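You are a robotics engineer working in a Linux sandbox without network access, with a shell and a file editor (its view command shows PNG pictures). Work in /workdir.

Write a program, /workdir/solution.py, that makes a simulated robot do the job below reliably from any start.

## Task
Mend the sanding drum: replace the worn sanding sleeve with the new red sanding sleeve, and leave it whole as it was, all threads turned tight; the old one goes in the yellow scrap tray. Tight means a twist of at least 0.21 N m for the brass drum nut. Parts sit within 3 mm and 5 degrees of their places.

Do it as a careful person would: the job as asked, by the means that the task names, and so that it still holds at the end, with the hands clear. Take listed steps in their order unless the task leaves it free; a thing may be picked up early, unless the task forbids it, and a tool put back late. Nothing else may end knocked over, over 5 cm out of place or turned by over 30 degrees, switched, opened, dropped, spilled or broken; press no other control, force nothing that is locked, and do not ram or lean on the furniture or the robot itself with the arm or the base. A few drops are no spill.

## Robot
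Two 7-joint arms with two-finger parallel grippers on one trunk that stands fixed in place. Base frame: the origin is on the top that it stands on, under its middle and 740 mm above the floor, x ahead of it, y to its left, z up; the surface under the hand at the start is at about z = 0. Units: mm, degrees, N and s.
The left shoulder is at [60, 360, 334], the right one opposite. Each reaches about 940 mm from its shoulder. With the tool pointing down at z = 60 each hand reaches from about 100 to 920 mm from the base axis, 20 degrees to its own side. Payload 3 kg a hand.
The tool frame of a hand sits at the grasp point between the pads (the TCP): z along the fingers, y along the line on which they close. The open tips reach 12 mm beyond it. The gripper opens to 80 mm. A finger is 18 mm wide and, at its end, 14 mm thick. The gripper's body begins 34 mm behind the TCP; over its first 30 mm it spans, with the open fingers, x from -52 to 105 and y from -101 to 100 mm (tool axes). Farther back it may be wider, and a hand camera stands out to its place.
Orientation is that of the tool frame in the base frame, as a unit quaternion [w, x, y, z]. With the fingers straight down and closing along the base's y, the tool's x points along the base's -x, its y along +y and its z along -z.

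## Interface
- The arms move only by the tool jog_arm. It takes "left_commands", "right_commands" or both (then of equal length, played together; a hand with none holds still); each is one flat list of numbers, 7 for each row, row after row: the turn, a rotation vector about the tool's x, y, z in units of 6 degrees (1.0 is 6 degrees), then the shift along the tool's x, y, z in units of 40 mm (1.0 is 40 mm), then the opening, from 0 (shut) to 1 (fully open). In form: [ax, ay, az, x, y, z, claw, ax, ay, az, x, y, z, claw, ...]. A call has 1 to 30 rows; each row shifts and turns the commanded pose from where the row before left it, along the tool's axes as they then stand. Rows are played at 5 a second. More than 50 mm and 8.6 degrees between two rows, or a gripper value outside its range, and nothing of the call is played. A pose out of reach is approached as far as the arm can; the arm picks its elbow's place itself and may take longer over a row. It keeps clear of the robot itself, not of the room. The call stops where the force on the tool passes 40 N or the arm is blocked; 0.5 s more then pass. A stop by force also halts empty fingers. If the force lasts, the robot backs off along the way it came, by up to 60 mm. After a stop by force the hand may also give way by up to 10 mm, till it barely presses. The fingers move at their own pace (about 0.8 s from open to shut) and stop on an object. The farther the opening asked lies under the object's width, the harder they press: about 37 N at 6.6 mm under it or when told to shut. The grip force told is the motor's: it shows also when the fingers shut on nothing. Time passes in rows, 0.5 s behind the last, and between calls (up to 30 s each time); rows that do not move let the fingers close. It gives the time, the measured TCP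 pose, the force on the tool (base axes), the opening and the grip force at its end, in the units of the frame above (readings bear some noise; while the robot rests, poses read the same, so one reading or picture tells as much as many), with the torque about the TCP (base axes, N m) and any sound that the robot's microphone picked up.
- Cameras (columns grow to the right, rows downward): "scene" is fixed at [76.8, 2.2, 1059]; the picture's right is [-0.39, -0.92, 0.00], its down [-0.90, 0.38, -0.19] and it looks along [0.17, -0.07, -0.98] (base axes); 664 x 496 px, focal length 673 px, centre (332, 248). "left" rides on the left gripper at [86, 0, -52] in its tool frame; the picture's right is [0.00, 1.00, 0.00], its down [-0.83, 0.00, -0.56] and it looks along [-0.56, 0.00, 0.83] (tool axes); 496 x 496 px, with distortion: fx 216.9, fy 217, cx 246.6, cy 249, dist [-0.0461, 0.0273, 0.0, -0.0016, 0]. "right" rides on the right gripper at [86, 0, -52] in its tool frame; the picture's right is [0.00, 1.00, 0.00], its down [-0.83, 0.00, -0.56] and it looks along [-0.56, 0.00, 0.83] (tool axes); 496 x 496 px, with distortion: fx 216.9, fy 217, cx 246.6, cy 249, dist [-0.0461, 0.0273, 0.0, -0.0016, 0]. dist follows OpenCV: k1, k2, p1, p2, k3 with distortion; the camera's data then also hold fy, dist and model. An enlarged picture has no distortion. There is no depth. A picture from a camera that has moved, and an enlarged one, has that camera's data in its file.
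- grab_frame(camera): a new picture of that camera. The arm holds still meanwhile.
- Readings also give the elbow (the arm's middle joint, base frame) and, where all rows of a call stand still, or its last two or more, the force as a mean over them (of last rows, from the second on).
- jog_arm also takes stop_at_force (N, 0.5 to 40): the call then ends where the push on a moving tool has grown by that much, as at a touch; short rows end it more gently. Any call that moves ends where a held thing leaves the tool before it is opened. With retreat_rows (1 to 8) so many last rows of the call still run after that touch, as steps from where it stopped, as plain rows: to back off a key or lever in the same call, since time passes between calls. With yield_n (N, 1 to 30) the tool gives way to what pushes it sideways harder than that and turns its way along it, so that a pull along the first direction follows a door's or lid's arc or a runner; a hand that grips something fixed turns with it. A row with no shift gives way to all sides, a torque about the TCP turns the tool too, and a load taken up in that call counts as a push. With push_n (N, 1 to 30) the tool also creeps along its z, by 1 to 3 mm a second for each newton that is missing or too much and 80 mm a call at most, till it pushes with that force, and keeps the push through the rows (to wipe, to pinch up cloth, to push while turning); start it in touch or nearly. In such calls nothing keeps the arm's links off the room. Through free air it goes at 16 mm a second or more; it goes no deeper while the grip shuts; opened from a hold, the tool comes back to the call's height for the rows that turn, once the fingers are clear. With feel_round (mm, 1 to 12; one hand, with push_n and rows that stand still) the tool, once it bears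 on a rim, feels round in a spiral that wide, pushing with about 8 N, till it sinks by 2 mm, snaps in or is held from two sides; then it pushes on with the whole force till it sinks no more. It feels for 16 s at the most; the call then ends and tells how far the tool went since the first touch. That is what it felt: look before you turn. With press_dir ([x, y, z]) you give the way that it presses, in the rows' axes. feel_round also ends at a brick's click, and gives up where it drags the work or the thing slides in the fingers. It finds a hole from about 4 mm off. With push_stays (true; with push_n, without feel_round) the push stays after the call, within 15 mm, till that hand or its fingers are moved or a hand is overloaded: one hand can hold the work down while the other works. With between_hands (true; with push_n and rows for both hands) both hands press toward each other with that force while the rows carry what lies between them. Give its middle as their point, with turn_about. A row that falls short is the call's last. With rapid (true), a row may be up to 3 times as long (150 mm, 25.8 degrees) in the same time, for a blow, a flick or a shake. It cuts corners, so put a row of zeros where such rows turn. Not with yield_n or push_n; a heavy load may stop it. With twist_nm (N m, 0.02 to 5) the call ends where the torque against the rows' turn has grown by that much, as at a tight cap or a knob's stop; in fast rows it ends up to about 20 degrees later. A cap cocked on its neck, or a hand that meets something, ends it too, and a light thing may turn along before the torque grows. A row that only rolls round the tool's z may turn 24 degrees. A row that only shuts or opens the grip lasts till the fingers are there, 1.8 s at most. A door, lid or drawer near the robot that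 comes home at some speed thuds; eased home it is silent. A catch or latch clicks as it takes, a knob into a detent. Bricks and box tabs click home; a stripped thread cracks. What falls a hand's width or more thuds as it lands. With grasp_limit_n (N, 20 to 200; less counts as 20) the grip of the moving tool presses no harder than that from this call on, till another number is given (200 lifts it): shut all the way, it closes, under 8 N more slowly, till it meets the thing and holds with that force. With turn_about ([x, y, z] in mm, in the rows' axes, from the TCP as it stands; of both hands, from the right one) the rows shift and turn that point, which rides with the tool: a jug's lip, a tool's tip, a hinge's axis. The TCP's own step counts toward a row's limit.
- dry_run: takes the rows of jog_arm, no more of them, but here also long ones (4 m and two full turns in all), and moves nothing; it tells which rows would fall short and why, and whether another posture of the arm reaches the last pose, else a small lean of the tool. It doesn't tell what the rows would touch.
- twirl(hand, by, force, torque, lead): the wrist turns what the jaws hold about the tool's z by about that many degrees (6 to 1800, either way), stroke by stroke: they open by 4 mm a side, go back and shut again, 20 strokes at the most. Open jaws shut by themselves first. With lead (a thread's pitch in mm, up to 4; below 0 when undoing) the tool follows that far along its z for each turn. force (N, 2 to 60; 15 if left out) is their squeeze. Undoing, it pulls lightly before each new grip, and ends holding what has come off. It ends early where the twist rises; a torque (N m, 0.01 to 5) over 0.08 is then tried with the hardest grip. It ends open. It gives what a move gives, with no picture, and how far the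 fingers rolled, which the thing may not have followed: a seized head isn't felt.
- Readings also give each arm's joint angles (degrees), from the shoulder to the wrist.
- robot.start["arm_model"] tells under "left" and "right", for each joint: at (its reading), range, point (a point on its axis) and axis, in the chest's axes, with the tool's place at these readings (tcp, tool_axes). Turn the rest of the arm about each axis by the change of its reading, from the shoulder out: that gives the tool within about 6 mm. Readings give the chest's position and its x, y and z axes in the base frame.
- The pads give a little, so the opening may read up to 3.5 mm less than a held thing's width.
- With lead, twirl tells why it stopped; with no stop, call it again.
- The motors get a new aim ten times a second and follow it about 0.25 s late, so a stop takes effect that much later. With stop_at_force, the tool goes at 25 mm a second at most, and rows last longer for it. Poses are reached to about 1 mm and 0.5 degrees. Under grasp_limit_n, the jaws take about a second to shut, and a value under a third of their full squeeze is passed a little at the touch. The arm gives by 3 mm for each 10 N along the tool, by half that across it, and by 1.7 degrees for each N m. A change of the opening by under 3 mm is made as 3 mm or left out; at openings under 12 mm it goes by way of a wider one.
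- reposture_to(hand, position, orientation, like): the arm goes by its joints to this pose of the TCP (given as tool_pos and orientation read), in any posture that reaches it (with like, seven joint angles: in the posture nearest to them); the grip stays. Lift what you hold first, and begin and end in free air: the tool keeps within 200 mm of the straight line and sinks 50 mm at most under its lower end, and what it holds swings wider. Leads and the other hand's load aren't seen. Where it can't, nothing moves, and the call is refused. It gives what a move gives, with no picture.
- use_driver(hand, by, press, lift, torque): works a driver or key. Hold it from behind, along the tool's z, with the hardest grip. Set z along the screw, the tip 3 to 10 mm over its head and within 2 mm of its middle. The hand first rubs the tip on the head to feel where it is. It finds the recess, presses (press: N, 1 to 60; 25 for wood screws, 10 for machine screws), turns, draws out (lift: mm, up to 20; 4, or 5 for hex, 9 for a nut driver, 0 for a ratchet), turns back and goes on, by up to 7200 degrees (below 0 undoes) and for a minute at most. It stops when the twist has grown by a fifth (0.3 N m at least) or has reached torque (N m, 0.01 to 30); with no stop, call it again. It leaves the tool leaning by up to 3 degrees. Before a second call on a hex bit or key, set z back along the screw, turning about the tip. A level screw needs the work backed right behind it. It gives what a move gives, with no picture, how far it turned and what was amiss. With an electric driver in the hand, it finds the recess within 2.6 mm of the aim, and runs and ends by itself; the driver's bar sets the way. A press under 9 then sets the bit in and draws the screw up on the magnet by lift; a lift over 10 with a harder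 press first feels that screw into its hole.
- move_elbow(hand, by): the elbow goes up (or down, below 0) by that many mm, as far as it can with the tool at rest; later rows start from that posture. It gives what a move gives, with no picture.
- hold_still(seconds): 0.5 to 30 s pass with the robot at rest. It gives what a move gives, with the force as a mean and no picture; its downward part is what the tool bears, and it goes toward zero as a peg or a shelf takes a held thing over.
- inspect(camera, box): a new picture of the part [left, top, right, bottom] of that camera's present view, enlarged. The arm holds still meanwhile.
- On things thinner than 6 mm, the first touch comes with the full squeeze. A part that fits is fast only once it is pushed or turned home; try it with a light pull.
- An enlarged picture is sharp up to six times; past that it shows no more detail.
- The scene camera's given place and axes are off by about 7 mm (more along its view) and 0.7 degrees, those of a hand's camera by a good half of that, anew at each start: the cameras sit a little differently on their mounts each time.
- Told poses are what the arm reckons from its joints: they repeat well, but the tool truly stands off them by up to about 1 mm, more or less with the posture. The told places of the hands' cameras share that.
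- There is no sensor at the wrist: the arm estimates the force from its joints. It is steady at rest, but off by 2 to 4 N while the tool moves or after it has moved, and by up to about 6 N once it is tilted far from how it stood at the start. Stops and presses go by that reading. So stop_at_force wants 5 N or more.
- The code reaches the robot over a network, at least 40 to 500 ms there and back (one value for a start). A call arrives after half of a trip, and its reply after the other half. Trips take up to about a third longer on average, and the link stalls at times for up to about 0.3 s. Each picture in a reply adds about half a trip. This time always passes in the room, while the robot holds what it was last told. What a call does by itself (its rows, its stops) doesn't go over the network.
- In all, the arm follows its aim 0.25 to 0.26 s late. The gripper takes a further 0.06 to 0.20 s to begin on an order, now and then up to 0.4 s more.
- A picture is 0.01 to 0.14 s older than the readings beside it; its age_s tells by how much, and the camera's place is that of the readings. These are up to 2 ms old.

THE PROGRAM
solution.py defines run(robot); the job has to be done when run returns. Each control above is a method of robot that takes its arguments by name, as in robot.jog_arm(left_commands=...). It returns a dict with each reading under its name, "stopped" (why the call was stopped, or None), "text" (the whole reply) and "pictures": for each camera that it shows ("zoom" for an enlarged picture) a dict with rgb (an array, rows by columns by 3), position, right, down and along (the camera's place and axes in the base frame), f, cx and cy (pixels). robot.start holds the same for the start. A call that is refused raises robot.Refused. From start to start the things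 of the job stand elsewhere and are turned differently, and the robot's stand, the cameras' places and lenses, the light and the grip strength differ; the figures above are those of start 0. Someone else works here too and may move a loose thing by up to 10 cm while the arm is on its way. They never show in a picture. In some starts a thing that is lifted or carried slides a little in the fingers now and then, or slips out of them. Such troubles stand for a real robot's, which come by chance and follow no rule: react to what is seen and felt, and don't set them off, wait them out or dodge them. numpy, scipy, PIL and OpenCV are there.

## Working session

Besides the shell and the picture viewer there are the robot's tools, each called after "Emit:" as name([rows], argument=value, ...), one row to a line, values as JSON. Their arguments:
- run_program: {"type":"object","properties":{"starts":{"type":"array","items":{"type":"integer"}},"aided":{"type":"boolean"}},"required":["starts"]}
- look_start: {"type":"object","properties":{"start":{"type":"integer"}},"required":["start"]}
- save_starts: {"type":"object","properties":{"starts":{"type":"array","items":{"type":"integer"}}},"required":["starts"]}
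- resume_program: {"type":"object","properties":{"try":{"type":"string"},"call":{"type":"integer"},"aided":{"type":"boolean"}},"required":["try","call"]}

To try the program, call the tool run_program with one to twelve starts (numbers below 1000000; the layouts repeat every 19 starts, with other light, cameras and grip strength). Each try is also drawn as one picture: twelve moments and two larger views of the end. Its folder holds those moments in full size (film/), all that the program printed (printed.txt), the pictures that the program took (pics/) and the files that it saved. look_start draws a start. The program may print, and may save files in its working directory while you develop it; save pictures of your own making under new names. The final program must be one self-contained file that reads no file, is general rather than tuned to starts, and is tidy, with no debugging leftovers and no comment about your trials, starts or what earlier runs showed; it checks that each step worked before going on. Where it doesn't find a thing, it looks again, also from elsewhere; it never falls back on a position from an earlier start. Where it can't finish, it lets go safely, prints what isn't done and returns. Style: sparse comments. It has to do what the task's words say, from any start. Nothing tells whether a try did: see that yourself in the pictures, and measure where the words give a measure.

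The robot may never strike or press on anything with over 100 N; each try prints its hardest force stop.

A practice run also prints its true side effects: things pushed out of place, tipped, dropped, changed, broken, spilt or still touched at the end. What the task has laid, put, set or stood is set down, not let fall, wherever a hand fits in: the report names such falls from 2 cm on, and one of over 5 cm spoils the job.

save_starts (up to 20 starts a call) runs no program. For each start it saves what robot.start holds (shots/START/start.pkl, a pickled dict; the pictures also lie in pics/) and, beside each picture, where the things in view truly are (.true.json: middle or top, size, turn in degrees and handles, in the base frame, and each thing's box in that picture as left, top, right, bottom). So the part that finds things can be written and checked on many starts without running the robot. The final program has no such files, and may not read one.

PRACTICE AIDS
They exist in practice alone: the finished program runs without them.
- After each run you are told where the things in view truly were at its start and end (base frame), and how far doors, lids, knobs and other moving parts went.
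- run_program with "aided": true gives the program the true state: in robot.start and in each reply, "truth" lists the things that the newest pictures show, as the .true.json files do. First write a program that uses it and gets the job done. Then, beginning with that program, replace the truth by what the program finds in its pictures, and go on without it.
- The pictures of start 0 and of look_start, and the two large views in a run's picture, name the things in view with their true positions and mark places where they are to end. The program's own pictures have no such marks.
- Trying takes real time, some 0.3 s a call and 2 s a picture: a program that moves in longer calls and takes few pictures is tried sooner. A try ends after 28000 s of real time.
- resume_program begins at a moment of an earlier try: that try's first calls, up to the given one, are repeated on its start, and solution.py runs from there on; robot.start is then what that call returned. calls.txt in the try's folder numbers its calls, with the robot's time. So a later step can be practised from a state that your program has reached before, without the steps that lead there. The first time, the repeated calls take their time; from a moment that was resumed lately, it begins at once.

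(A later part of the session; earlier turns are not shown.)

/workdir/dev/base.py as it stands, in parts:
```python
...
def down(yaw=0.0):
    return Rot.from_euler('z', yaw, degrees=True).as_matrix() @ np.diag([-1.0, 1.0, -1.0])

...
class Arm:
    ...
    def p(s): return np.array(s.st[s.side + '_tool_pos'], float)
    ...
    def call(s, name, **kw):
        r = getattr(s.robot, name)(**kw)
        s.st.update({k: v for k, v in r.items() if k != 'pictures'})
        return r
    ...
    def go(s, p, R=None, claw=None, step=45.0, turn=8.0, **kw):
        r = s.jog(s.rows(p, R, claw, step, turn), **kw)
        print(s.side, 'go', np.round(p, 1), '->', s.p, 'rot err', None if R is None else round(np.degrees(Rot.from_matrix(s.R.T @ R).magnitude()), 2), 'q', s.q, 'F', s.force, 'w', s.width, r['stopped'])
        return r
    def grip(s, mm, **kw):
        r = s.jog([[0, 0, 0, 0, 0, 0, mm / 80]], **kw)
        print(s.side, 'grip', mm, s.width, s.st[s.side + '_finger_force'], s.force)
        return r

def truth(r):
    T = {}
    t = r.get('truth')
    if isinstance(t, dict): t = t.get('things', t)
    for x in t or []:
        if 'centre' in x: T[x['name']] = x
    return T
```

```bash
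cd /workdir; ls -R runs/002_start0; cat runs/002_start0/calls.txt; head -c 1500 runs/002_start0/printed.txt; cat runs/002_start0/pics/*zoom*.json | head -c 1500
```

```text
runs/002_start0:
calls.txt
film
film.png
pics
printed.txt
solution.py

runs/002_start0/film:
00_0s.png
01_0s.png
02_5s.png
03_5s.png
04_5s.png
05_5s.png
06_13s.png
07_13s.png
08_13s.png
09_13s.png
10_15s.png
11_15s.png

runs/002_start0/pics:
000_left.json
000_left.png
000_right.json
000_right.png
000_scene.json
000_scene.png
002_zoom.json
002_zoom.png
004_right.json
004_right.png
006_zoom.json
006_zoom.png
008_zoom.json
008_zoom.png
011_zoom.json
011_zoom.png
012_zoom.json
012_zoom.png
013_zoom.json
013_zoom.png
1 2.3 s jog_arm
2 2.7 s inspect
3 4.6 s jog_arm
4 5.0 s grab_frame
5 5.6 s inspect
6 9.1 s jog_arm
7 9.5 s inspect
8 13.1 s jog_arm
9 13.5 s inspect
10 14.1 s inspect
11 14.7 s inspect
[{'name': 'sanding drum', 'centre': [319.0, -49.0, 77.0], 'size': [182.0, 100.0, 129.0], 'yaw': -74.0, 'tilt': 0, 'foot_top_z': [12.0, 141.0]}, {'name': 'new red sanding sleeve', 'centre': [198.0, -227.0, 37.0], 'size': [54.0, 54.0, 50.0], 'yaw': 91.0, 'tilt': 0, 'foot_top_z': [12.0, 62.0]}, {'name': 'drum washer', 'centre': [316.0, -39.0, 117.0], 'size': [54.0, 54.0, 12.0], 'yaw': -74.0, 'tilt': 0, 'foot_top_z': [111.0, 123.0]}, {'name': 'brass drum nut', 'centre': [316.0, -39.0, 131.0], 'size': [30.0, 30.0, 17.0], 'yaw': -74.0, 'tilt': 0, 'foot_top_z': [123.0, 140.0]}, {'name': 'worn sanding sleeve', 'centre': [316.0, -39.0, 85.0], 'size': [54.0, 54.0, 50.0], 'yaw': -74.0, 'tilt': 0, 'foot_top_z': [60.0, 110.0]}, {'name': 'yellow scrap tray', 'top': [310.0, 205.0, 16.0], 'size': [114.0, 114.0], 'yaw': -90.0}, {'name': 'sanding drum leaflet', 'centre': [581.0, 60.0, 133.0], 'size': [420.0, 193.0, 265.0], 'yaw':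 -83.0, 'tilt': 0, 'foot_top_z': [0.0, 265.0]}, {'name': 'blue sanding sleeve', 'centre': [350.0, -270.0, 37.0], 'size': [54.0, 54.0, 50.0], 'yaw': -90.0, 'tilt': 0, 'foot_top_z': [12.0, 62.0]}, {'name': 'yellow scrap tray', 'centre': [310.0, 205.0, 27.0], 'size': [130.0, 130.0, 30.0], 'yaw': -90.0, 'tilt': 0, 'foot_top_z': [12.0, 42.0]}]
right go [316. -39. 330.] -> [315.5 -38.9 329.9] rot err 0.11 q [20.7, -27.1, 28.7, 143.1, 14.2, 61.8, 39.9] F [0.7 1.2 0.1] w 80.0 None
time: 2.3
left_tool_pos: [574.9, 192.0, 330.2]
left_orientation: [0.001, 0.0, 1.0, 0.0]
left_forc{"position": [228.2, -37.9, 382.1], "right": [0.0013, 1.0, -0.0003], "down": [0.827, -0.0009, 0.5622], "along": [0.5622, -0.001, -0.827], "f": 214.2, "cx": 245.3, "cy": 243.2, "age_s": 0.109}{"position": [228.7, -37.7, 232.5], "right": [0.0013, 1.0, -0.0], "down": [0.8269, -0.0011, 0.5624], "along": [0.5624, -0.0008, -0.8269], "f": 761.2, "cx": 235.3, "cy": 244.3, "age_s": 0.087}{"position": [315.0, -125.5, 231.2], "right": [-1.0, 0.0019, -0.0029], "down": [-0.0001, 0.8225, 0.5688], "along": [0.0034, 0.5688, -0.8225], "f": 761.2, "cx": 235.3, "cy": 244.3, "age_s": 0.095}{"position": [328.0, 12.8, 352.0], "right": [0.0046, 1.0, -0.0068], "down": [0.8247, 0.0001, 0.5655], "along": [0.5655, -0.0082, -0.8246], "f": 351.3, "cx": 241.2, "cy": 246.2, "age_s": 0.117}{"position": [76.8, 2.2, 1059.0], "right": [-0.3909, -0.9204, 0.0], "down": [-0.9038, 0.3838, -0.1892], "along": [0.1741, -0.0739, -0.9819], "f": 2566.1, "cx": 435.0, "cy": 412.1, "age_s": 0.113}{"position": [76.8, 2.2, 1059.0], "right": [-0.3909, -0.9204, 0.0], "down": [-0.9038, 0.3838, -0.1892], "along": [0.1741, -0.0739, -0.9819], "f": 1353.3, "cx": 668.0, "cy": 499.0, "age_s": 0.109}
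```

View /workdir/runs/002_start0/film.png

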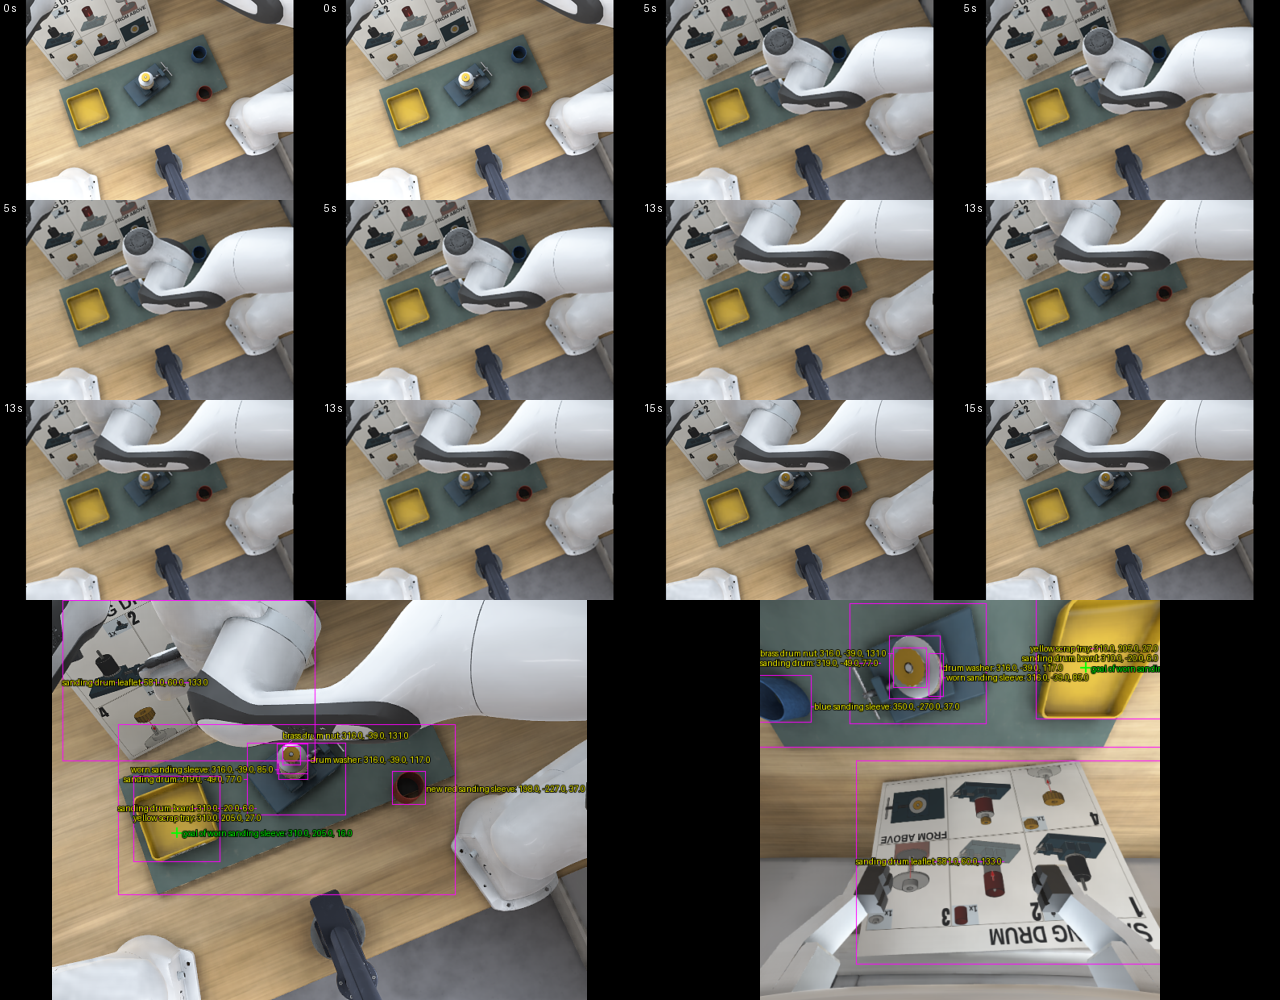

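```bash
cd /workdir; cat > dev/mont.py <<'EOF'
import sys
from PIL import Image, ImageDraw
out, cols, files = sys.argv[1], int(sys.argv[2]), sys.argv[3:]
ims = [Image.open(f).convert('RGB') for f in files]
w = max(i.width for i in ims); h = max(i.height for i in ims)
W = Image.new('RGB', (w*cols, h*((len(ims)+cols-1)//cols)))
d = ImageDraw.Draw(W)
for j, (im, f) in enumerate(zip(ims, files)):
    W.paste(im, ((j % cols)*w, (j//cols)*h)); d.text(((j % cols)*w+3, (j//cols)*h+3), f[-36:], fill=(255, 0, 255))
W.save(out)
EOF
P=runs/002_start0/pics; python3 dev/mont.py pics/a.png 3 $P/002_zoom.png $P/004_right.png $P/006_zoom.png $P/008_zoom.png $P/011_zoom.png $P/013_zoom.png
```

```text
(no output)
```

View /workdir/pics/a.png

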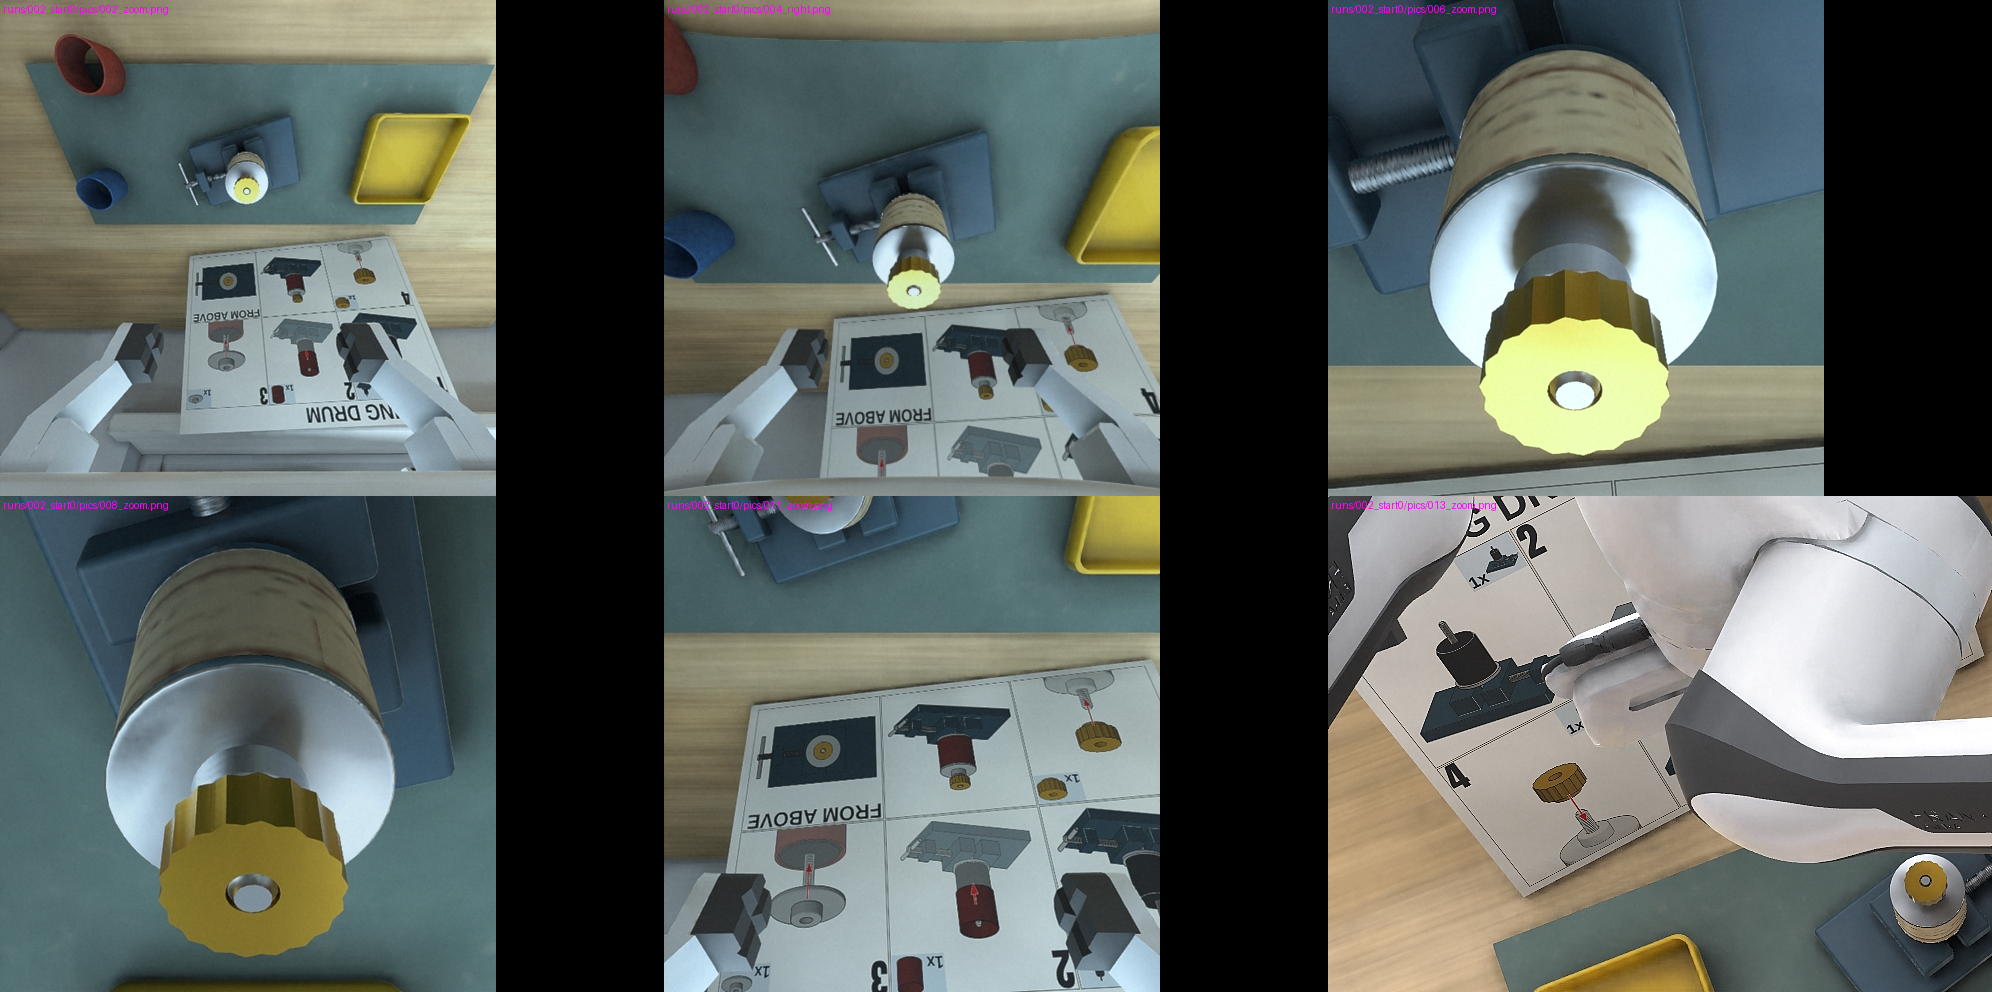

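```bash
cd /workdir; cat > dev/e2.py <<'EOF'
def short(r):
    return '\n'.join(l for l in r['text'].split('\n') if not l.startswith(('left', 'chest', 'right_elbow')))
def run(robot):
    st = dict(robot.start)
    L, Rr = Arm(robot, 'left', st), Arm(robot, 'right', st)
    T = truth(robot.start)
    c = np.array(T['brass drum nut']['centre'])
    Rr.go([c[0], c[1], 330], down(0))
    Rr.go([c[0], c[1], 170], down(0), claw=50/80)
    Rr.go([c[0], c[1], 132], down(0), step=10)
    Rr.go([c[0], c[1], 132], down(0), step=10)
    r = Rr.call('inspect', camera='right', box=[160, 230, 340, 410])
    for k in range(8):
        r = Rr.call('twirl', hand='right', by=-360, force=20, torque=1.0, lead=-1.25)
        print(short(r))
        r2 = Rr.call('inspect', camera='right', box=[160, 230, 340, 410])
        T = truth(r2); print(T.get('brass drum nut'))
        if st['right_finger_force'] > 5: break
EOF
cat dev/base.py dev/e2.py > solution.py
```

```text
(no output)
```

Emit:
run_program(starts=[0], aided=true)

```text
start 0: the program ran to its end; ended at 253 s after 19 calls; force stops 0; side effects: drum nut is still touched; picture: runs/003_start0/film.png
truly, at the start (base frame, mm): sanding drum middle [319.0, -49.0, 77.0], turned -74.0 degrees; new red sanding sleeve middle [198.0, -227.0, 37.0], turned 91.0 degrees; drum washer middle [316.0, -39.0, 117.0], turned -74.0 degrees; brass drum nut middle [316.0, -39.0, 131.0], turned -74.0 degrees; worn sanding sleeve middle [316.0, -39.0, 85.0], turned -74.0 degrees; yellow scrap tray top [310.0, 205.0, 16.0], turned -90.0 degrees; sanding drum leaflet middle [581.0, 60.0, 133.0], turned -83.0 degrees; blue sanding sleeve middle [350.0, -270.0, 37.0], turned -90.0 degrees; yellow scrap tray middle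 [310.0, 205.0, 27.0], turned -90.0 degrees
truly, at the end (base frame, mm): sanding drum middle [319.0, -49.0, 77.0], turned -74.0 degrees; new red sanding sleeve middle [198.0, -227.0, 37.0], turned 91.0 degrees; drum washer middle [316.0, -39.0, 117.0], turned -74.0 degrees; brass drum nut middle [316.0, -39.0, 144.0], turned -98.0 degrees; worn sanding sleeve middle [316.0, -39.0, 85.0], turned -74.0 degrees; yellow scrap tray top [310.0, 205.0, 16.0], turned -90.0 degrees; sanding drum board middle [310.0, -20.0, 6.0], turned -90.0 degrees; blue sanding sleeve middle [350.0, -270.0, 37.0], turned -90.0 degrees; yellow scrap tray middle [310.0, 205.0, 27.0], turned -90.0 degrees; sanding drum leaflet middle [581.0, 60.0, 133.0], turned -83.0 degrees
t_top_z': [125.0, 142.0]}
time: 103.5
right_tool_pos: [315.6, -39.4, 136.2]
right_orientation: [0.003, 1.0, 0.004, -0.005]
right_force: [-1.2, 1.4, -0.2]
right_mean force: [-1.23, 1.45, -0.21]
right_moment: [-0.19, -0.05, -0.01]
right_gripper_width: 44.9
right_finger_force: 0.0
right_joint angles: [24.8, -0.7, 26.7, 154.1, 1.4, 27.1, -130.2]
fingers rolled: -360.0
strokes: 3
{'name': 'brass drum nut', 'centre': [316.0, -39.0, 135.0], 'size': [30.0, 30.0, 17.0], 'yaw': -74.0, 'tilt': 0, 'foot_top_z': [127.0, 144.0]}
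time: 138.5
right_tool_pos: [315.2, -39.2, 137.5]
right_orientation: [0.007, 1.0, 0.005, -0.005]
right_force: [-0.1, 2.1, 1.0]
right_mean force: [-0.09, 2.08, 1.02]
right_moment: [-0.13, 0.23, 0.01]
right_gripper_width: 44.9
right_finger_force: 0.1
right_joint angles: [25.9, -0.9, 25.7, 153.9, 0.7, 27.9, -129.5]
fingers rolled: -360.0
strokes: 3
{'name': 'brass drum nut', 'centre': [316.0, -39.0, 136.0], 'size': [30.0, 30.0, 17.0], 'yaw': -74.0, 'tilt': 0, 'foot_top_z': [128.0, 145.0]}
time: 173.7
right_tool_pos: [315.5, -39.4, 139.0]
right_orientation: [0.009, 1.0, 0.004, -0.002]
right_force: [-0.4, 1.5, -0.1]
right_mean force: [-0.37, 1.39, -0.11]
right_moment: [-0.02, 0.28, 0.04]
right_gripper_width: 44.9
right_finger_force: 0.2
right_joint angles: [26.7, -1.2, 25.0, 154.0, 0.0, 28.0, -128.9]
fingers rolled: -360.0
strokes: 3
{'name': 'brass drum nut', 'centre': [316.0, -39.0, 138.0], 'size': [30.0, 30.0, 17.0], 'yaw': -74.0, 'tilt': 0, 'foot_top_z': [129.0, 146.0]}
time: 208.3
right_tool_pos: [315.7, -39.5, 140.5]
right_orientation: [0.006, 1.0, 0.005, 0.004]
right_force: [0.1, 2.0, 0.2]
right_mean force: [-0.02, 1.94, 0.28]
right_moment: [-0.09, 0.13, 0.02]
right_gripper_width: 44.9
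right_finger_force: 0.1
right_joint angles: [27.5, -1.6, 24.2, 154.3, -0.3, 27.4, -128.6]
fingers rolled: -360.0
strokes: 3
{'name': 'brass drum nut', 'centre': [316.0, -39.0, 139.0], 'size': [30.0, 30.0, 17.0], 'yaw': -74.0, 'tilt': 0, 'foot_top_z': [130.0, 147.0]}
time: 252.5
right_tool_pos: [315.2, -39.1, 146.3]
right_orientation: [0.008, 1.0, 0.011, 0.0]
right_force: [-1.3, 0.6, -0.4]
right_moment: [-0.18, 0.18, 0.0]
right_gripper_width: 29.6
right_finger_force: 36.9
right_joint angles: [28.8, -2.5, 23.1, 154.0, 0.8, 29.0, -130.1]
fingers rolled: -360.0
strokes: 5
stopped: it has come off its thread and is still held
{'name': 'brass drum nut', 'centre': [316.0, -39.0, 144.0], 'size': [30.0, 30.0, 17.0], 'yaw': -98.0, 'tilt': 1, 'foot_top_z': [135.0, 153.0]}
```

```bash
cd /workdir; head -40 runs/003_start0/printed.txt; P=runs/003_start0/pics; python3 dev/mont.py pics/a.png 4 $P/*zoom.png
```

```text
right go [316. -39. 330.] -> [315.5 -38.9 329.9] rot err 0.11 q [20.7, -27.1, 28.7, 143.1, 14.2, 61.8, 39.9] F [0.7 1.2 0.1] w 80.0 None
right go [316. -39. 170.] -> [316.2 -38.8 170.2] rot err 0.16 q [17.0, -7.5, 35.6, 153.6, 8.1, 33.0, 45.6] F [-0.5  1.8 -0.2] w 49.9 None
right go [316. -39. 132.] -> [316.6 -38.6 131.3] rot err 0.38 q [15.3, 0.2, 36.1, 154.6, 0.0, 25.0, 51.3] F [0.6 1.7 1. ] w 49.9 None
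right go [316. -39. 132.] -> [316.  -39.7 132.7] rot err 0.26 q [15.3, -0.1, 36.1, 154.4, 0.1, 25.8, 51.3] F [0.1 1.6 0.7] w 49.9 None
time: 33.0
right_tool_pos: [316.2, -39.4, 133.6]
right_orientation: [-0.001, 1.0, -0.001, 0.001]
right_force: [-1.0, 1.7, -0.3]
right_mean force: [-0.96, 1.71, -0.25]
right_moment: [-0.23, 0.14, 0.03]
right_gripper_width: 44.9
right_finger_force: 0.0
right_joint angles: [19.5, -0.4, 32.0, 154.6, 0.5, 25.6, -128.8]
fingers rolled: -360.0
strokes: 3
{'name': 'brass drum nut', 'centre': [316.0, -39.0, 133.0], 'size': [30.0, 30.0, 17.0], 'yaw': -75.0, 'tilt': 0, 'foot_top_z': [124.0, 141.0]}
time: 68.3
right_tool_pos: [315.1, -39.2, 134.8]
right_orientation: [-0.002, 1.0, 0.002, -0.004]
right_force: [-0.2, 1.2, -0.6]
right_mean force: [-0.16, 1.33, -0.56]
right_moment: [-0.13, 0.21, -0.07]
right_gripper_width: 44.9
right_finger_force: 0.2
right_joint angles: [22.6, -0.7, 29.0, 154.5, 1.8, 26.1, -130.2]
fingers rolled: -360.0
strokes: 3
{'name': 'brass drum nut', 'centre': [316.0, -39.0, 134.0], 'size': [30.0, 30.0, 17.0], 'yaw': -75.0, 'tilt': 0, 'foot_top_z': [125.0, 142.0]}
time: 103.5
right_tool_pos: [315.6, -39.4, 136.2]
right_orientation: [0.003, 1.0, 0.004, -0.005]
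right_force: [-1.2, 1.4, -0.2]
right_mean force: [-1.23, 1.45, -0.21]
right_moment: [-0.19, -0.05, -0.01]
right_gripper_width: 44.9
right_finger_force: 0.0
right_joint angles: [24.8, -0.7, 26.7, 154.1, 1.4, 27.1, -130.2]
fingers rolled: -360.0
strokes: 3
{'name': 'brass drum nut', 'centre': [316.0, -39.0, 135.0], 'size': [30.0, 30.0, 17.0], 'yaw': -74.0, 'tilt': 0, 'foot_top_z': [127.0, 144.0]}
```

View /workdir/pics/a.png

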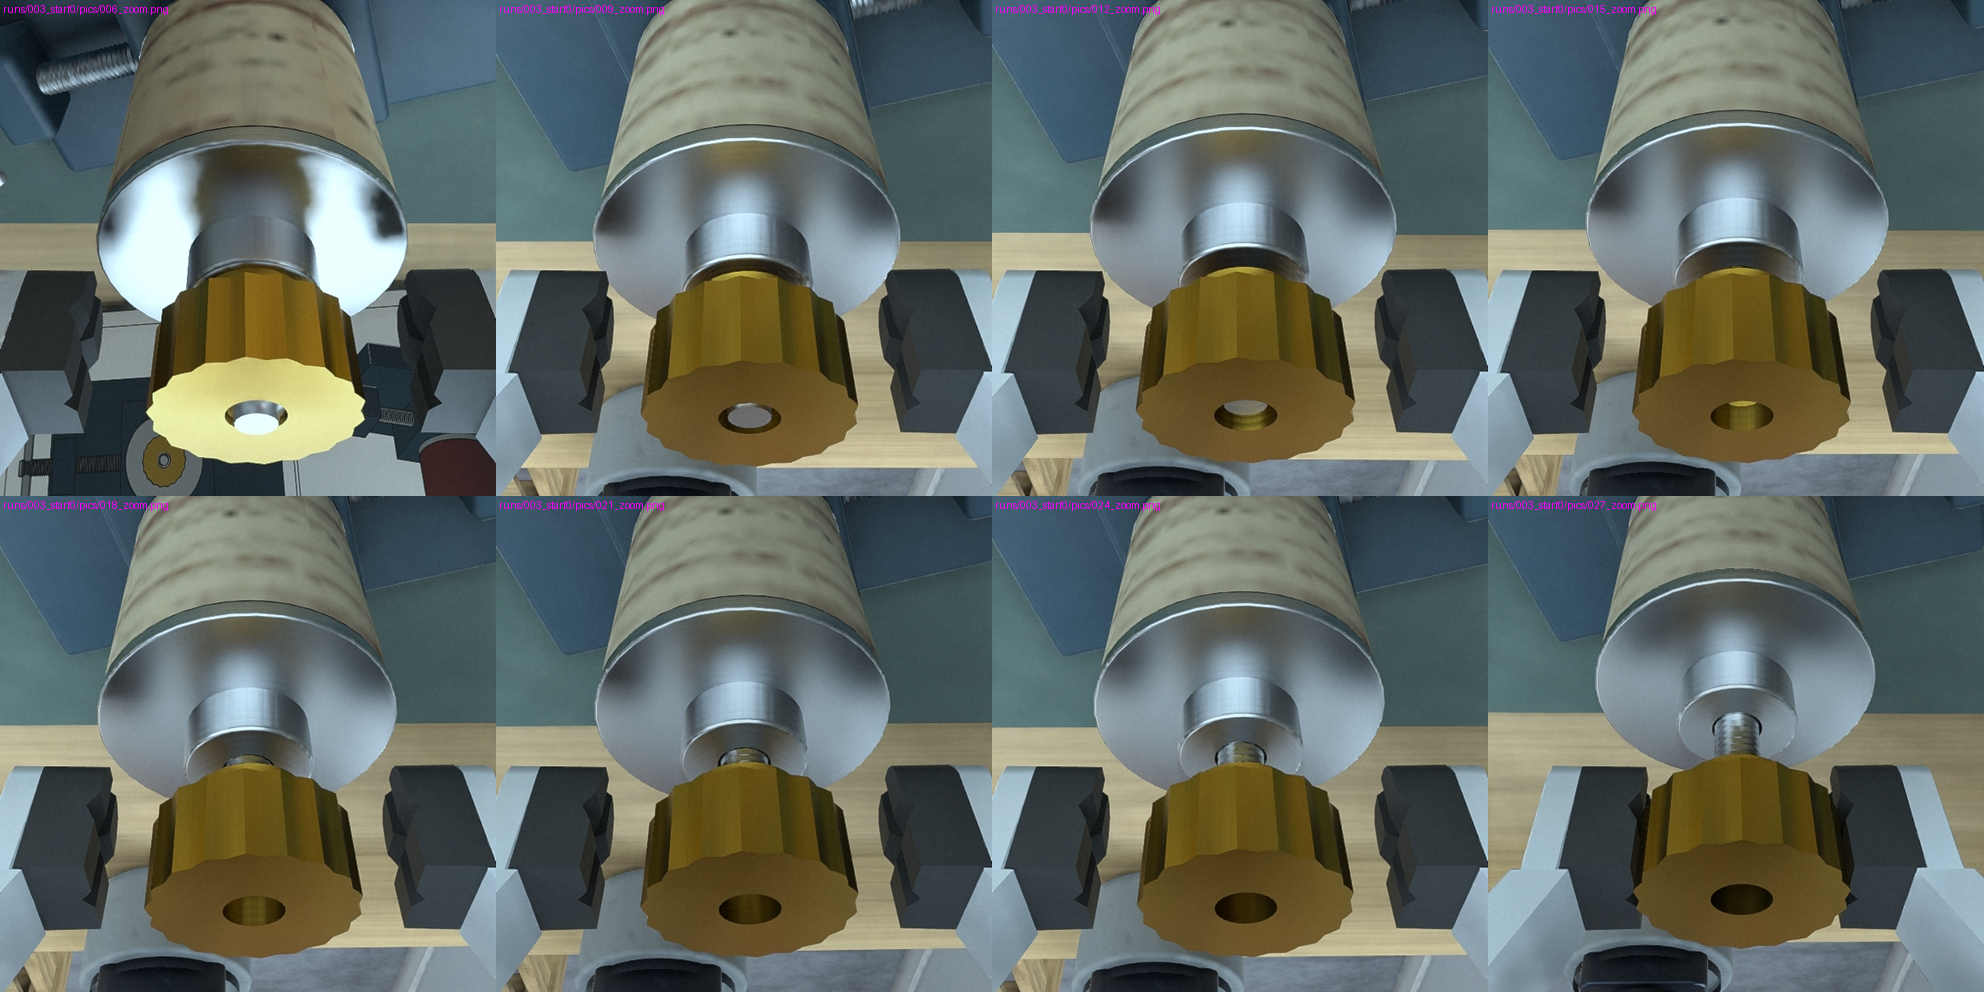

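```bash
cd /workdir; cat > dev/e3.py <<'EOF'
def short(r):
    return '\n'.join(l for l in r['text'].split('\n') if not l.startswith(('left', 'chest', 'right_elbow')))
def run(robot):
    st = dict(robot.start)
    if 'right_tool_pos' not in st:
        st.update(robot.hold_still(seconds=0.5))
    L, A = Arm(robot, 'left', st), Arm(robot, 'right', st)
    A.claw = 0
    def look(box=[140, 200, 360, 420]):
        r = A.call('inspect', camera='right', box=box)
        for k, v in truth(r).items():
            if k in ('brass drum nut', 'drum washer', 'worn sanding sleeve'): print('   ', v)
    c = np.array([316, -39, 0.])
    A.go(A.p + [0, 0, 25], step=5)
    look()
    A.go(A.p, down(90)); A.go(A.p, down(0))
    look()
    A.go([390, -150, A.p[2]], down(0))
    A.go([390, -150, 35], down(0))
    r = A.go([390, -150, 15], down(0), step=2, stop_at_force=6); print(short(r))
    look()
    A.grip(50)
    A.go(A.p + [0, 0, 50]); look()
    A.go([390, -150, 180])
    A.go(c + [0, 0, 180], down(0)); look()
    A.go(c + [0, 0, 140], down(0), step=10)
    A.go(c + [0, 0, 127.5], down(0), step=4, stop_at_force=8); look()
    A.grip(0); look()
    A.go(A.p + [0, 0, 45], step=5); look()
    A.go([230, -120, A.p[2]])
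    A.go([230, -120, 40], down(0))
    r = A.go([230, -120, 20], down(0), step=2, stop_at_force=6); print(short(r))
    look()
    A.grip(50)
    A.go(A.p + [0, 0, 50]); look()
    A.go([230, -120, 180], claw=1)
    A.go(c + [0, 0, 180], down(0)); look([160, 150, 340, 330])
    A.go(c + [0, 0, 120], down(0), step=10); look()
    A.go(c + [0, 0, 103], down(0), step=4, stop_at_force=8); look()
    A.grip(0, grasp_limit_n=20); look()
    for k in range(6):
        A.go(A.p + [0, 0, 10], step=2); look()
    A.go(A.p + [0, 0, 30], step=5); look()
EOF
cat dev/base.py dev/e3.py > solution.py
```

```text
(no output)
```

Emit:
resume_program(try="003_start0", call=18, aided=true)

```text
start 0: the program ran to its end; ended at 325 s after 52 calls; force stops 1, the hardest at 45 N; side effects: drum worn is still touched; picture: runs/004_start0/film.png
truly, at the start (base frame, mm): sanding drum middle [319.0, -49.0, 77.0], turned -74.0 degrees; new red sanding sleeve middle [198.0, -227.0, 37.0], turned 91.0 degrees; drum washer middle [316.0, -39.0, 117.0], turned -74.0 degrees; brass drum nut middle [316.0, -39.0, 131.0], turned -74.0 degrees; worn sanding sleeve middle [316.0, -39.0, 85.0], turned -74.0 degrees; yellow scrap tray top [310.0, 205.0, 16.0], turned -90.0 degrees; sanding drum leaflet middle [581.0, 60.0, 133.0], turned -83.0 degrees; blue sanding sleeve middle [350.0, -270.0, 37.0], turned -90.0 degrees; yellow scrap tray middle [310.0, 205.0, 27.0], turned -90.0 degrees
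truly, at the end (base frame, mm): sanding drum middle [319.0, -49.0, 77.0], turned -74.0 degrees; new red sanding sleeve middle [198.0, -227.0, 37.0], turned 91.0 degrees; drum washer middle [230.0, -119.0, 18.0], turned -66.0 degrees; brass drum nut middle [390.0, -150.0, 21.0], turned 80.0 degrees; worn sanding sleeve middle [316.0, -38.0, 175.0], turned -74.0 degrees; yellow scrap tray top [310.0, 205.0, 16.0], turned -90.0 degrees; sanding drum board middle [310.0, -20.0, 6.0], turned -90.0 degrees; sanding drum leaflet middle [581.0, 60.0, 133.0], turned -83.0 degrees; blue sanding sleeve middle [350.0, -270.0, 37.0], turned -90.0 degrees; yellow scrap tray middle [310.0, 205.0, 27.0], turned -90.0 degrees
t_top_z': [12.0, 29.0]}
    {'name': 'worn sanding sleeve', 'centre': [316.0, -38.0, 115.0], 'size': [54.0, 54.0, 50.0], 'yaw': -74.0, 'tilt': 0, 'foot_top_z': [90.0, 140.0]}
right go [315.4 -38.9 146.2] -> [315.5 -39.2 146.4] rot err None q [-31.7, -36.7, 90.1, 150.1, 56.3, 45.7, 12.3] F [-1.   1.3 -0.1] w 52.8 None
    {'name': 'drum washer', 'centre': [230.0, -119.0, 18.0], 'size': [54.0, 54.0, 12.0], 'yaw': -66.0, 'tilt': 0, 'foot_top_z': [12.0, 24.0]}
    {'name': 'brass drum nut', 'centre': [390.0, -150.0, 21.0], 'size': [30.0, 30.0, 17.0], 'yaw': 80.0, 'tilt': 0, 'foot_top_z': [12.0, 29.0]}
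    {'name': 'worn sanding sleeve', 'centre': [316.0, -38.0, 125.0], 'size': [54.0, 54.0, 50.0], 'yaw': -74.0, 'tilt': 0, 'foot_top_z': [100.0, 151.0]}
right go [315.5 -39.2 156.4] -> [315.9 -39.2 156.3] rot err None q [-29.7, -37.2, 87.4, 150.1, 55.1, 47.2, 13.0] F [-0.1  1.1 -0.1] w 52.8 None
    {'name': 'drum washer', 'centre': [230.0, -119.0, 18.0], 'size': [54.0, 54.0, 12.0], 'yaw': -66.0, 'tilt': 0, 'foot_top_z': [12.0, 24.0]}
    {'name': 'brass drum nut', 'centre': [390.0, -150.0, 21.0], 'size': [30.0, 30.0, 17.0], 'yaw': 80.0, 'tilt': 0, 'foot_top_z': [12.0, 29.0]}
    {'name': 'worn sanding sleeve', 'centre': [316.0, -38.0, 135.0], 'size': [54.0, 54.0, 50.0], 'yaw': -74.0, 'tilt': 0, 'foot_top_z': [110.0, 160.0]}
right go [315.9 -39.2 166.3] -> [315.7 -39.  166.1] rot err None q [-27.8, -37.8, 84.8, 150.0, 54.0, 48.7, 13.6] F [-0.6  1.1 -1.1] w 52.8 None
    {'name': 'drum washer', 'centre': [230.0, -119.0, 18.0], 'size': [54.0, 54.0, 12.0], 'yaw': -66.0, 'tilt': 0, 'foot_top_z': [12.0, 24.0]}
    {'name': 'brass drum nut', 'centre': [390.0, -150.0, 21.0], 'size': [30.0, 30.0, 17.0], 'yaw': 80.0, 'tilt': 0, 'foot_top_z': [12.0, 29.0]}
    {'name': 'worn sanding sleeve', 'centre': [316.0, -38.0, 145.0], 'size': [54.0, 54.0, 50.0], 'yaw': -74.0, 'tilt': 0, 'foot_top_z': [120.0, 170.0]}
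right go [315.7 -39.  196.1] -> [315.1 -39.2 196.2] rot err None q [-23.2, -40.6, 77.8, 149.4, 51.6, 54.0, 14.7] F [0.2 1.4 0. ] w 52.8 None
    {'name': 'drum washer', 'centre': [230.0, -119.0, 18.0], 'size': [54.0, 54.0, 12.0], 'yaw': -66.0, 'tilt': 0, 'foot_top_z': [12.0, 24.0]}
    {'name': 'brass drum nut', 'centre': [390.0, -150.0, 21.0], 'size': [30.0, 30.0, 17.0], 'yaw': 80.0, 'tilt': 0, 'foot_top_z': [12.0, 29.0]}
    {'name': 'worn sanding sleeve', 'centre': [316.0, -38.0, 175.0], 'size': [54.0, 54.0, 50.0], 'yaw': -74.0, 'tilt': 0, 'foot_top_z': [150.0, 200.0]}
```

```bash
ls /workdir/runs
```

```text
002_start0
003_start0
004_start0
```

```bash
cd /workdir; grep -v "^    {" runs/004_start0/printed.txt | cut -c1-220; P=runs/004_start0/pics; ls $P/*.png | wc -l; F=($P/*zoom.png); python3 dev/mont.py pics/a.png 4 ${F[@]:0:12};  python3 dev/mont.py pics/b.png 4 ${F[@]:12:12}
```

```text
right go [315.2 -39.2 171.2] -> [315.1 -39.4 171.9] rot err None q [29.5, -7.0, 22.8, 153.6, 3.9, 33.6, -132.3] F [ 0.5  1.  -0.9] w 29.6 None
right go [315.1 -39.4 171.9] -> [315.3 -38.7 171.5] rot err 0.4 q [22.6, -7.5, 30.0, 153.9, 7.0, 32.9, -44.0] F [ 0.5  1.6 -0.8] w 29.6 None
right go [315.3 -38.7 171.5] -> [315.  -39.1 172. ] rot err 0.26 q [14.2, -8.5, 38.7, 153.8, 9.9, 33.2, 44.6] F [-0.6  1.3  0.3] w 29.6 None
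right go [ 390. -150.  172.] -> [ 390.2 -149.8  172.2] rot err 0.26 q [7.3, -10.8, 26.7, 157.3, 9.2, 32.5, 25.8] F [-1.7  1.4 -0.2] w 29.6 None
right go [ 390 -150   35] -> [ 390.  -150.8   34.5] rot err 0.28 q [11.4, 18.3, 14.4, 154.1, -29.2, 9.5, 54.1] F [-1.5  0.6 -0.2] w 29.6 None
right go [ 390 -150   15] -> [ 390.5 -150.5   24.3] rot err 0.2 q [13.8, 20.4, 11.6, 153.3, -31.1, 8.0, 55.7] F [-1.   0.5  1.3] w 29.6 stopped in row 8 (right hand): the force on the tool changed by as much as was asked
time: 267.9
right_tool_pos: [390.5, -150.5, 24.3]
right_orientation: [-0.001, 0.001, 1.0, -0.001]
right_force: [-1.0, 0.5, 1.3]
right_moment: [-0.11, 0.18, 0.2]
right_gripper_width: 29.6
right_finger_force: 36.5
right_joint angles: [13.8, 20.4, 11.6, 153.3, -31.1, 8.0, 55.7]
right joints allow a turn about the tool's z of: [130.0, -290.0]
stopped in row 8 (right hand): the force on the tool changed by as much as was asked; the commanded pose now lies on the row's line, as far along as the tool got
right grip 50 49.6 0.1 [-0.8  0.4  0.5]
right go [ 390.5 -150.5   74.3] -> [ 389.6 -151.    74.2] rot err None q [2.9, 10.0, 25.6, 156.8, -17.3, 14.9, 45.0] F [-0.3  2.4  0.1] w 49.6 None
right go [ 390 -150  180] -> [ 389.8 -149.   180.1] rot err None q [1.8, -12.8, 32.8, 156.8, 12.1, 34.6, 24.0] F [-0.9  0.9  0.5] w 49.6 None
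right go [316. -39. 180.] -> [315.7 -39.3 180.1] rot err 0.43 q [9.2, -10.9, 44.1, 153.7, 13.0, 34.6, 41.8] F [-0.7  1.2  1.2] w 49.6 None
right go [316. -39. 140.] -> [315.9 -39.4 140. ] rot err 0.47 q [6.1, -2.1, 45.9, 154.5, 4.2, 26.9, 48.5] F [-1.8  1.1  1.7] w 49.6 None
right go [316.  -39.  127.5] -> [315.6 -38.9 127.2] rot err 0.58 q [5.5, 1.3, 45.6, 154.3, -2.9, 25.0, 53.4] F [0.  0.8 0.9] w 49.6 None
right grip 0 20.0 36.7 [0.  0.9 0.8]
right go [315.6 -38.9 172.3] -> [315.6 -38.5 172.9] rot err None q [8.8, -9.1, 44.5, 153.5, 11.0, 33.7, 43.4] F [-0.4  1.4  0.7] w 20.0 None
right go [ 230.  -120.   172.9] -> [ 229.9 -119.8  172.4] rot err None q [26.3, -32.8, 37.6, 172.8, 31.3, 38.8, 33.4] F [ 0.5  1.8 -1. ] w 20.0 None
right go [ 230 -120   40] -> [ 229.4 -120.6   40.4] rot err 0.41 q [-30.4, -42.1, 111.2, 163.1, 91.1, 38.7, -4.2] F [-0.6  1.9 -0.3] w 20.0 None
right go [ 230 -120   20] -> [ 229.9 -120.    28.2] rot err 0.41 q [-33.9, -43.6, 114.9, 161.8, 94.3, 39.3, -6.7] F [-1.1  0.6  1.1] w 20.0 stopped in row 9 (right hand): the force on the tool changed by as much as was a
time: 291.9
right_tool_pos: [229.9, -120.0, 28.2]
right_orientation: [-0.003, 0.002, 1.0, 0.0]
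right_force: [-1.1, 0.6, 1.1]
right_moment: [-0.07, 0.17, 0.2]
right_gripper_width: 20.0
right_finger_force: 36.9
right_joint angles: [-33.9, -43.6, 114.9, 161.8, 94.3, 39.3, -6.7]
right joints allow a turn about the tool's z of: [120.0, -200.0]
stopped in row 9 (right hand): the force on the tool changed by as much as was asked; the commanded pose now lies on the row's line, as far along as the tool got
right grip 50 49.9 0.1 [-0.9  0.9  0.6]
right go [ 229.9 -120.    78.2] -> [ 230.1 -119.9   77.6] rot err None q [-19.6, -38.4, 97.0, 166.4, 79.7, 39.3, 2.4] F [-0.6  1.7 -0.3] w 49.9 None
right go [ 230 -120  180] -> [ 229.5 -120.6  180.6] rot err None q [2.9, -54.3, 64.9, 169.4, 59.3, 59.4, 14.0] F [ 0.2  2.  -0.1] w 80.0 None
right go [316. -39. 180.] -> [316.8 -38.3 179.7] rot err 0.38 q [-26.6, -40.2, 82.1, 149.1, 53.3, 52.6, 13.8] F [0.2 1.4 1.3] w 80.0 None
right go [316. -39. 120.] -> [315.4 -39.8 119.5] rot err 0.56 q [-37.8, -36.2, 98.0, 149.8, 60.5, 42.2, 9.3] F [0.1 1.9 0.5] w 80.0 None
right go [316. -39. 103.] -> [315.5 -39.1 106.4] rot err 0.26 q [-41.1, -36.5, 102.1, 149.2, 62.5, 40.8, 8.6] F [-1.8  1.   0.5] w 80.0 stopped in row 5 (right hand): the force on the tool passed its limit at 45 N (the r
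right grip 0 52.8 17.2 [-1.5  1.2  0. ]
right go [315.5 -39.1 116.4] -> [315.9 -39.1 116. ] rot err None q [-38.9, -36.3, 99.3, 149.5, 60.8, 41.8, 9.6] F [-0.3  1.8 -0.2] w 52.8 None
right go [315.9 -39.1 126. ] -> [316.  -39.  126.5] rot err None q [-36.3, -36.3, 96.0, 149.8, 59.1, 43.0, 10.6] F [-1.8  1.6 -0.9] w 52.8 None
right go [316.  -39.  136.5] -> [315.4 -38.9 136.2] rot err None q [-33.9, -36.4, 93.1, 150.0, 57.7, 44.3, 11.5] F [-1.3  1.   0.2] w 52.8 None
right go [315.4 -38.9 146.2] -> [315.5 -39.2 146.4] rot err None q [-31.7, -36.7, 90.1, 150.1, 56.3, 45.7, 12.3] F [-1.   1.3 -0.1] w 52.8 None
right go [315.5 -39.2 156.4] -> [315.9 -39.2 156.3] rot err None q [-29.7, -37.2, 87.4, 150.1, 55.1, 47.2, 13.0] F [-0.1  1.1 -0.1] w 52.8 None
right go [315.9 -39.2 166.3] -> [315.7 -39.  166.1] rot err None q [-27.8, -37.8, 84.8, 150.0, 54.0, 48.7, 13.6] F [-0.6  1.1 -1.1] w 52.8 None
right go [315.7 -39.  196.1] -> [315.1 -39.2 196.2] rot err None q [-23.2, -40.6, 77.8, 149.4, 51.6, 54.0, 14.7] F [0.2 1.4 0. ] w 52.8 None
21
```

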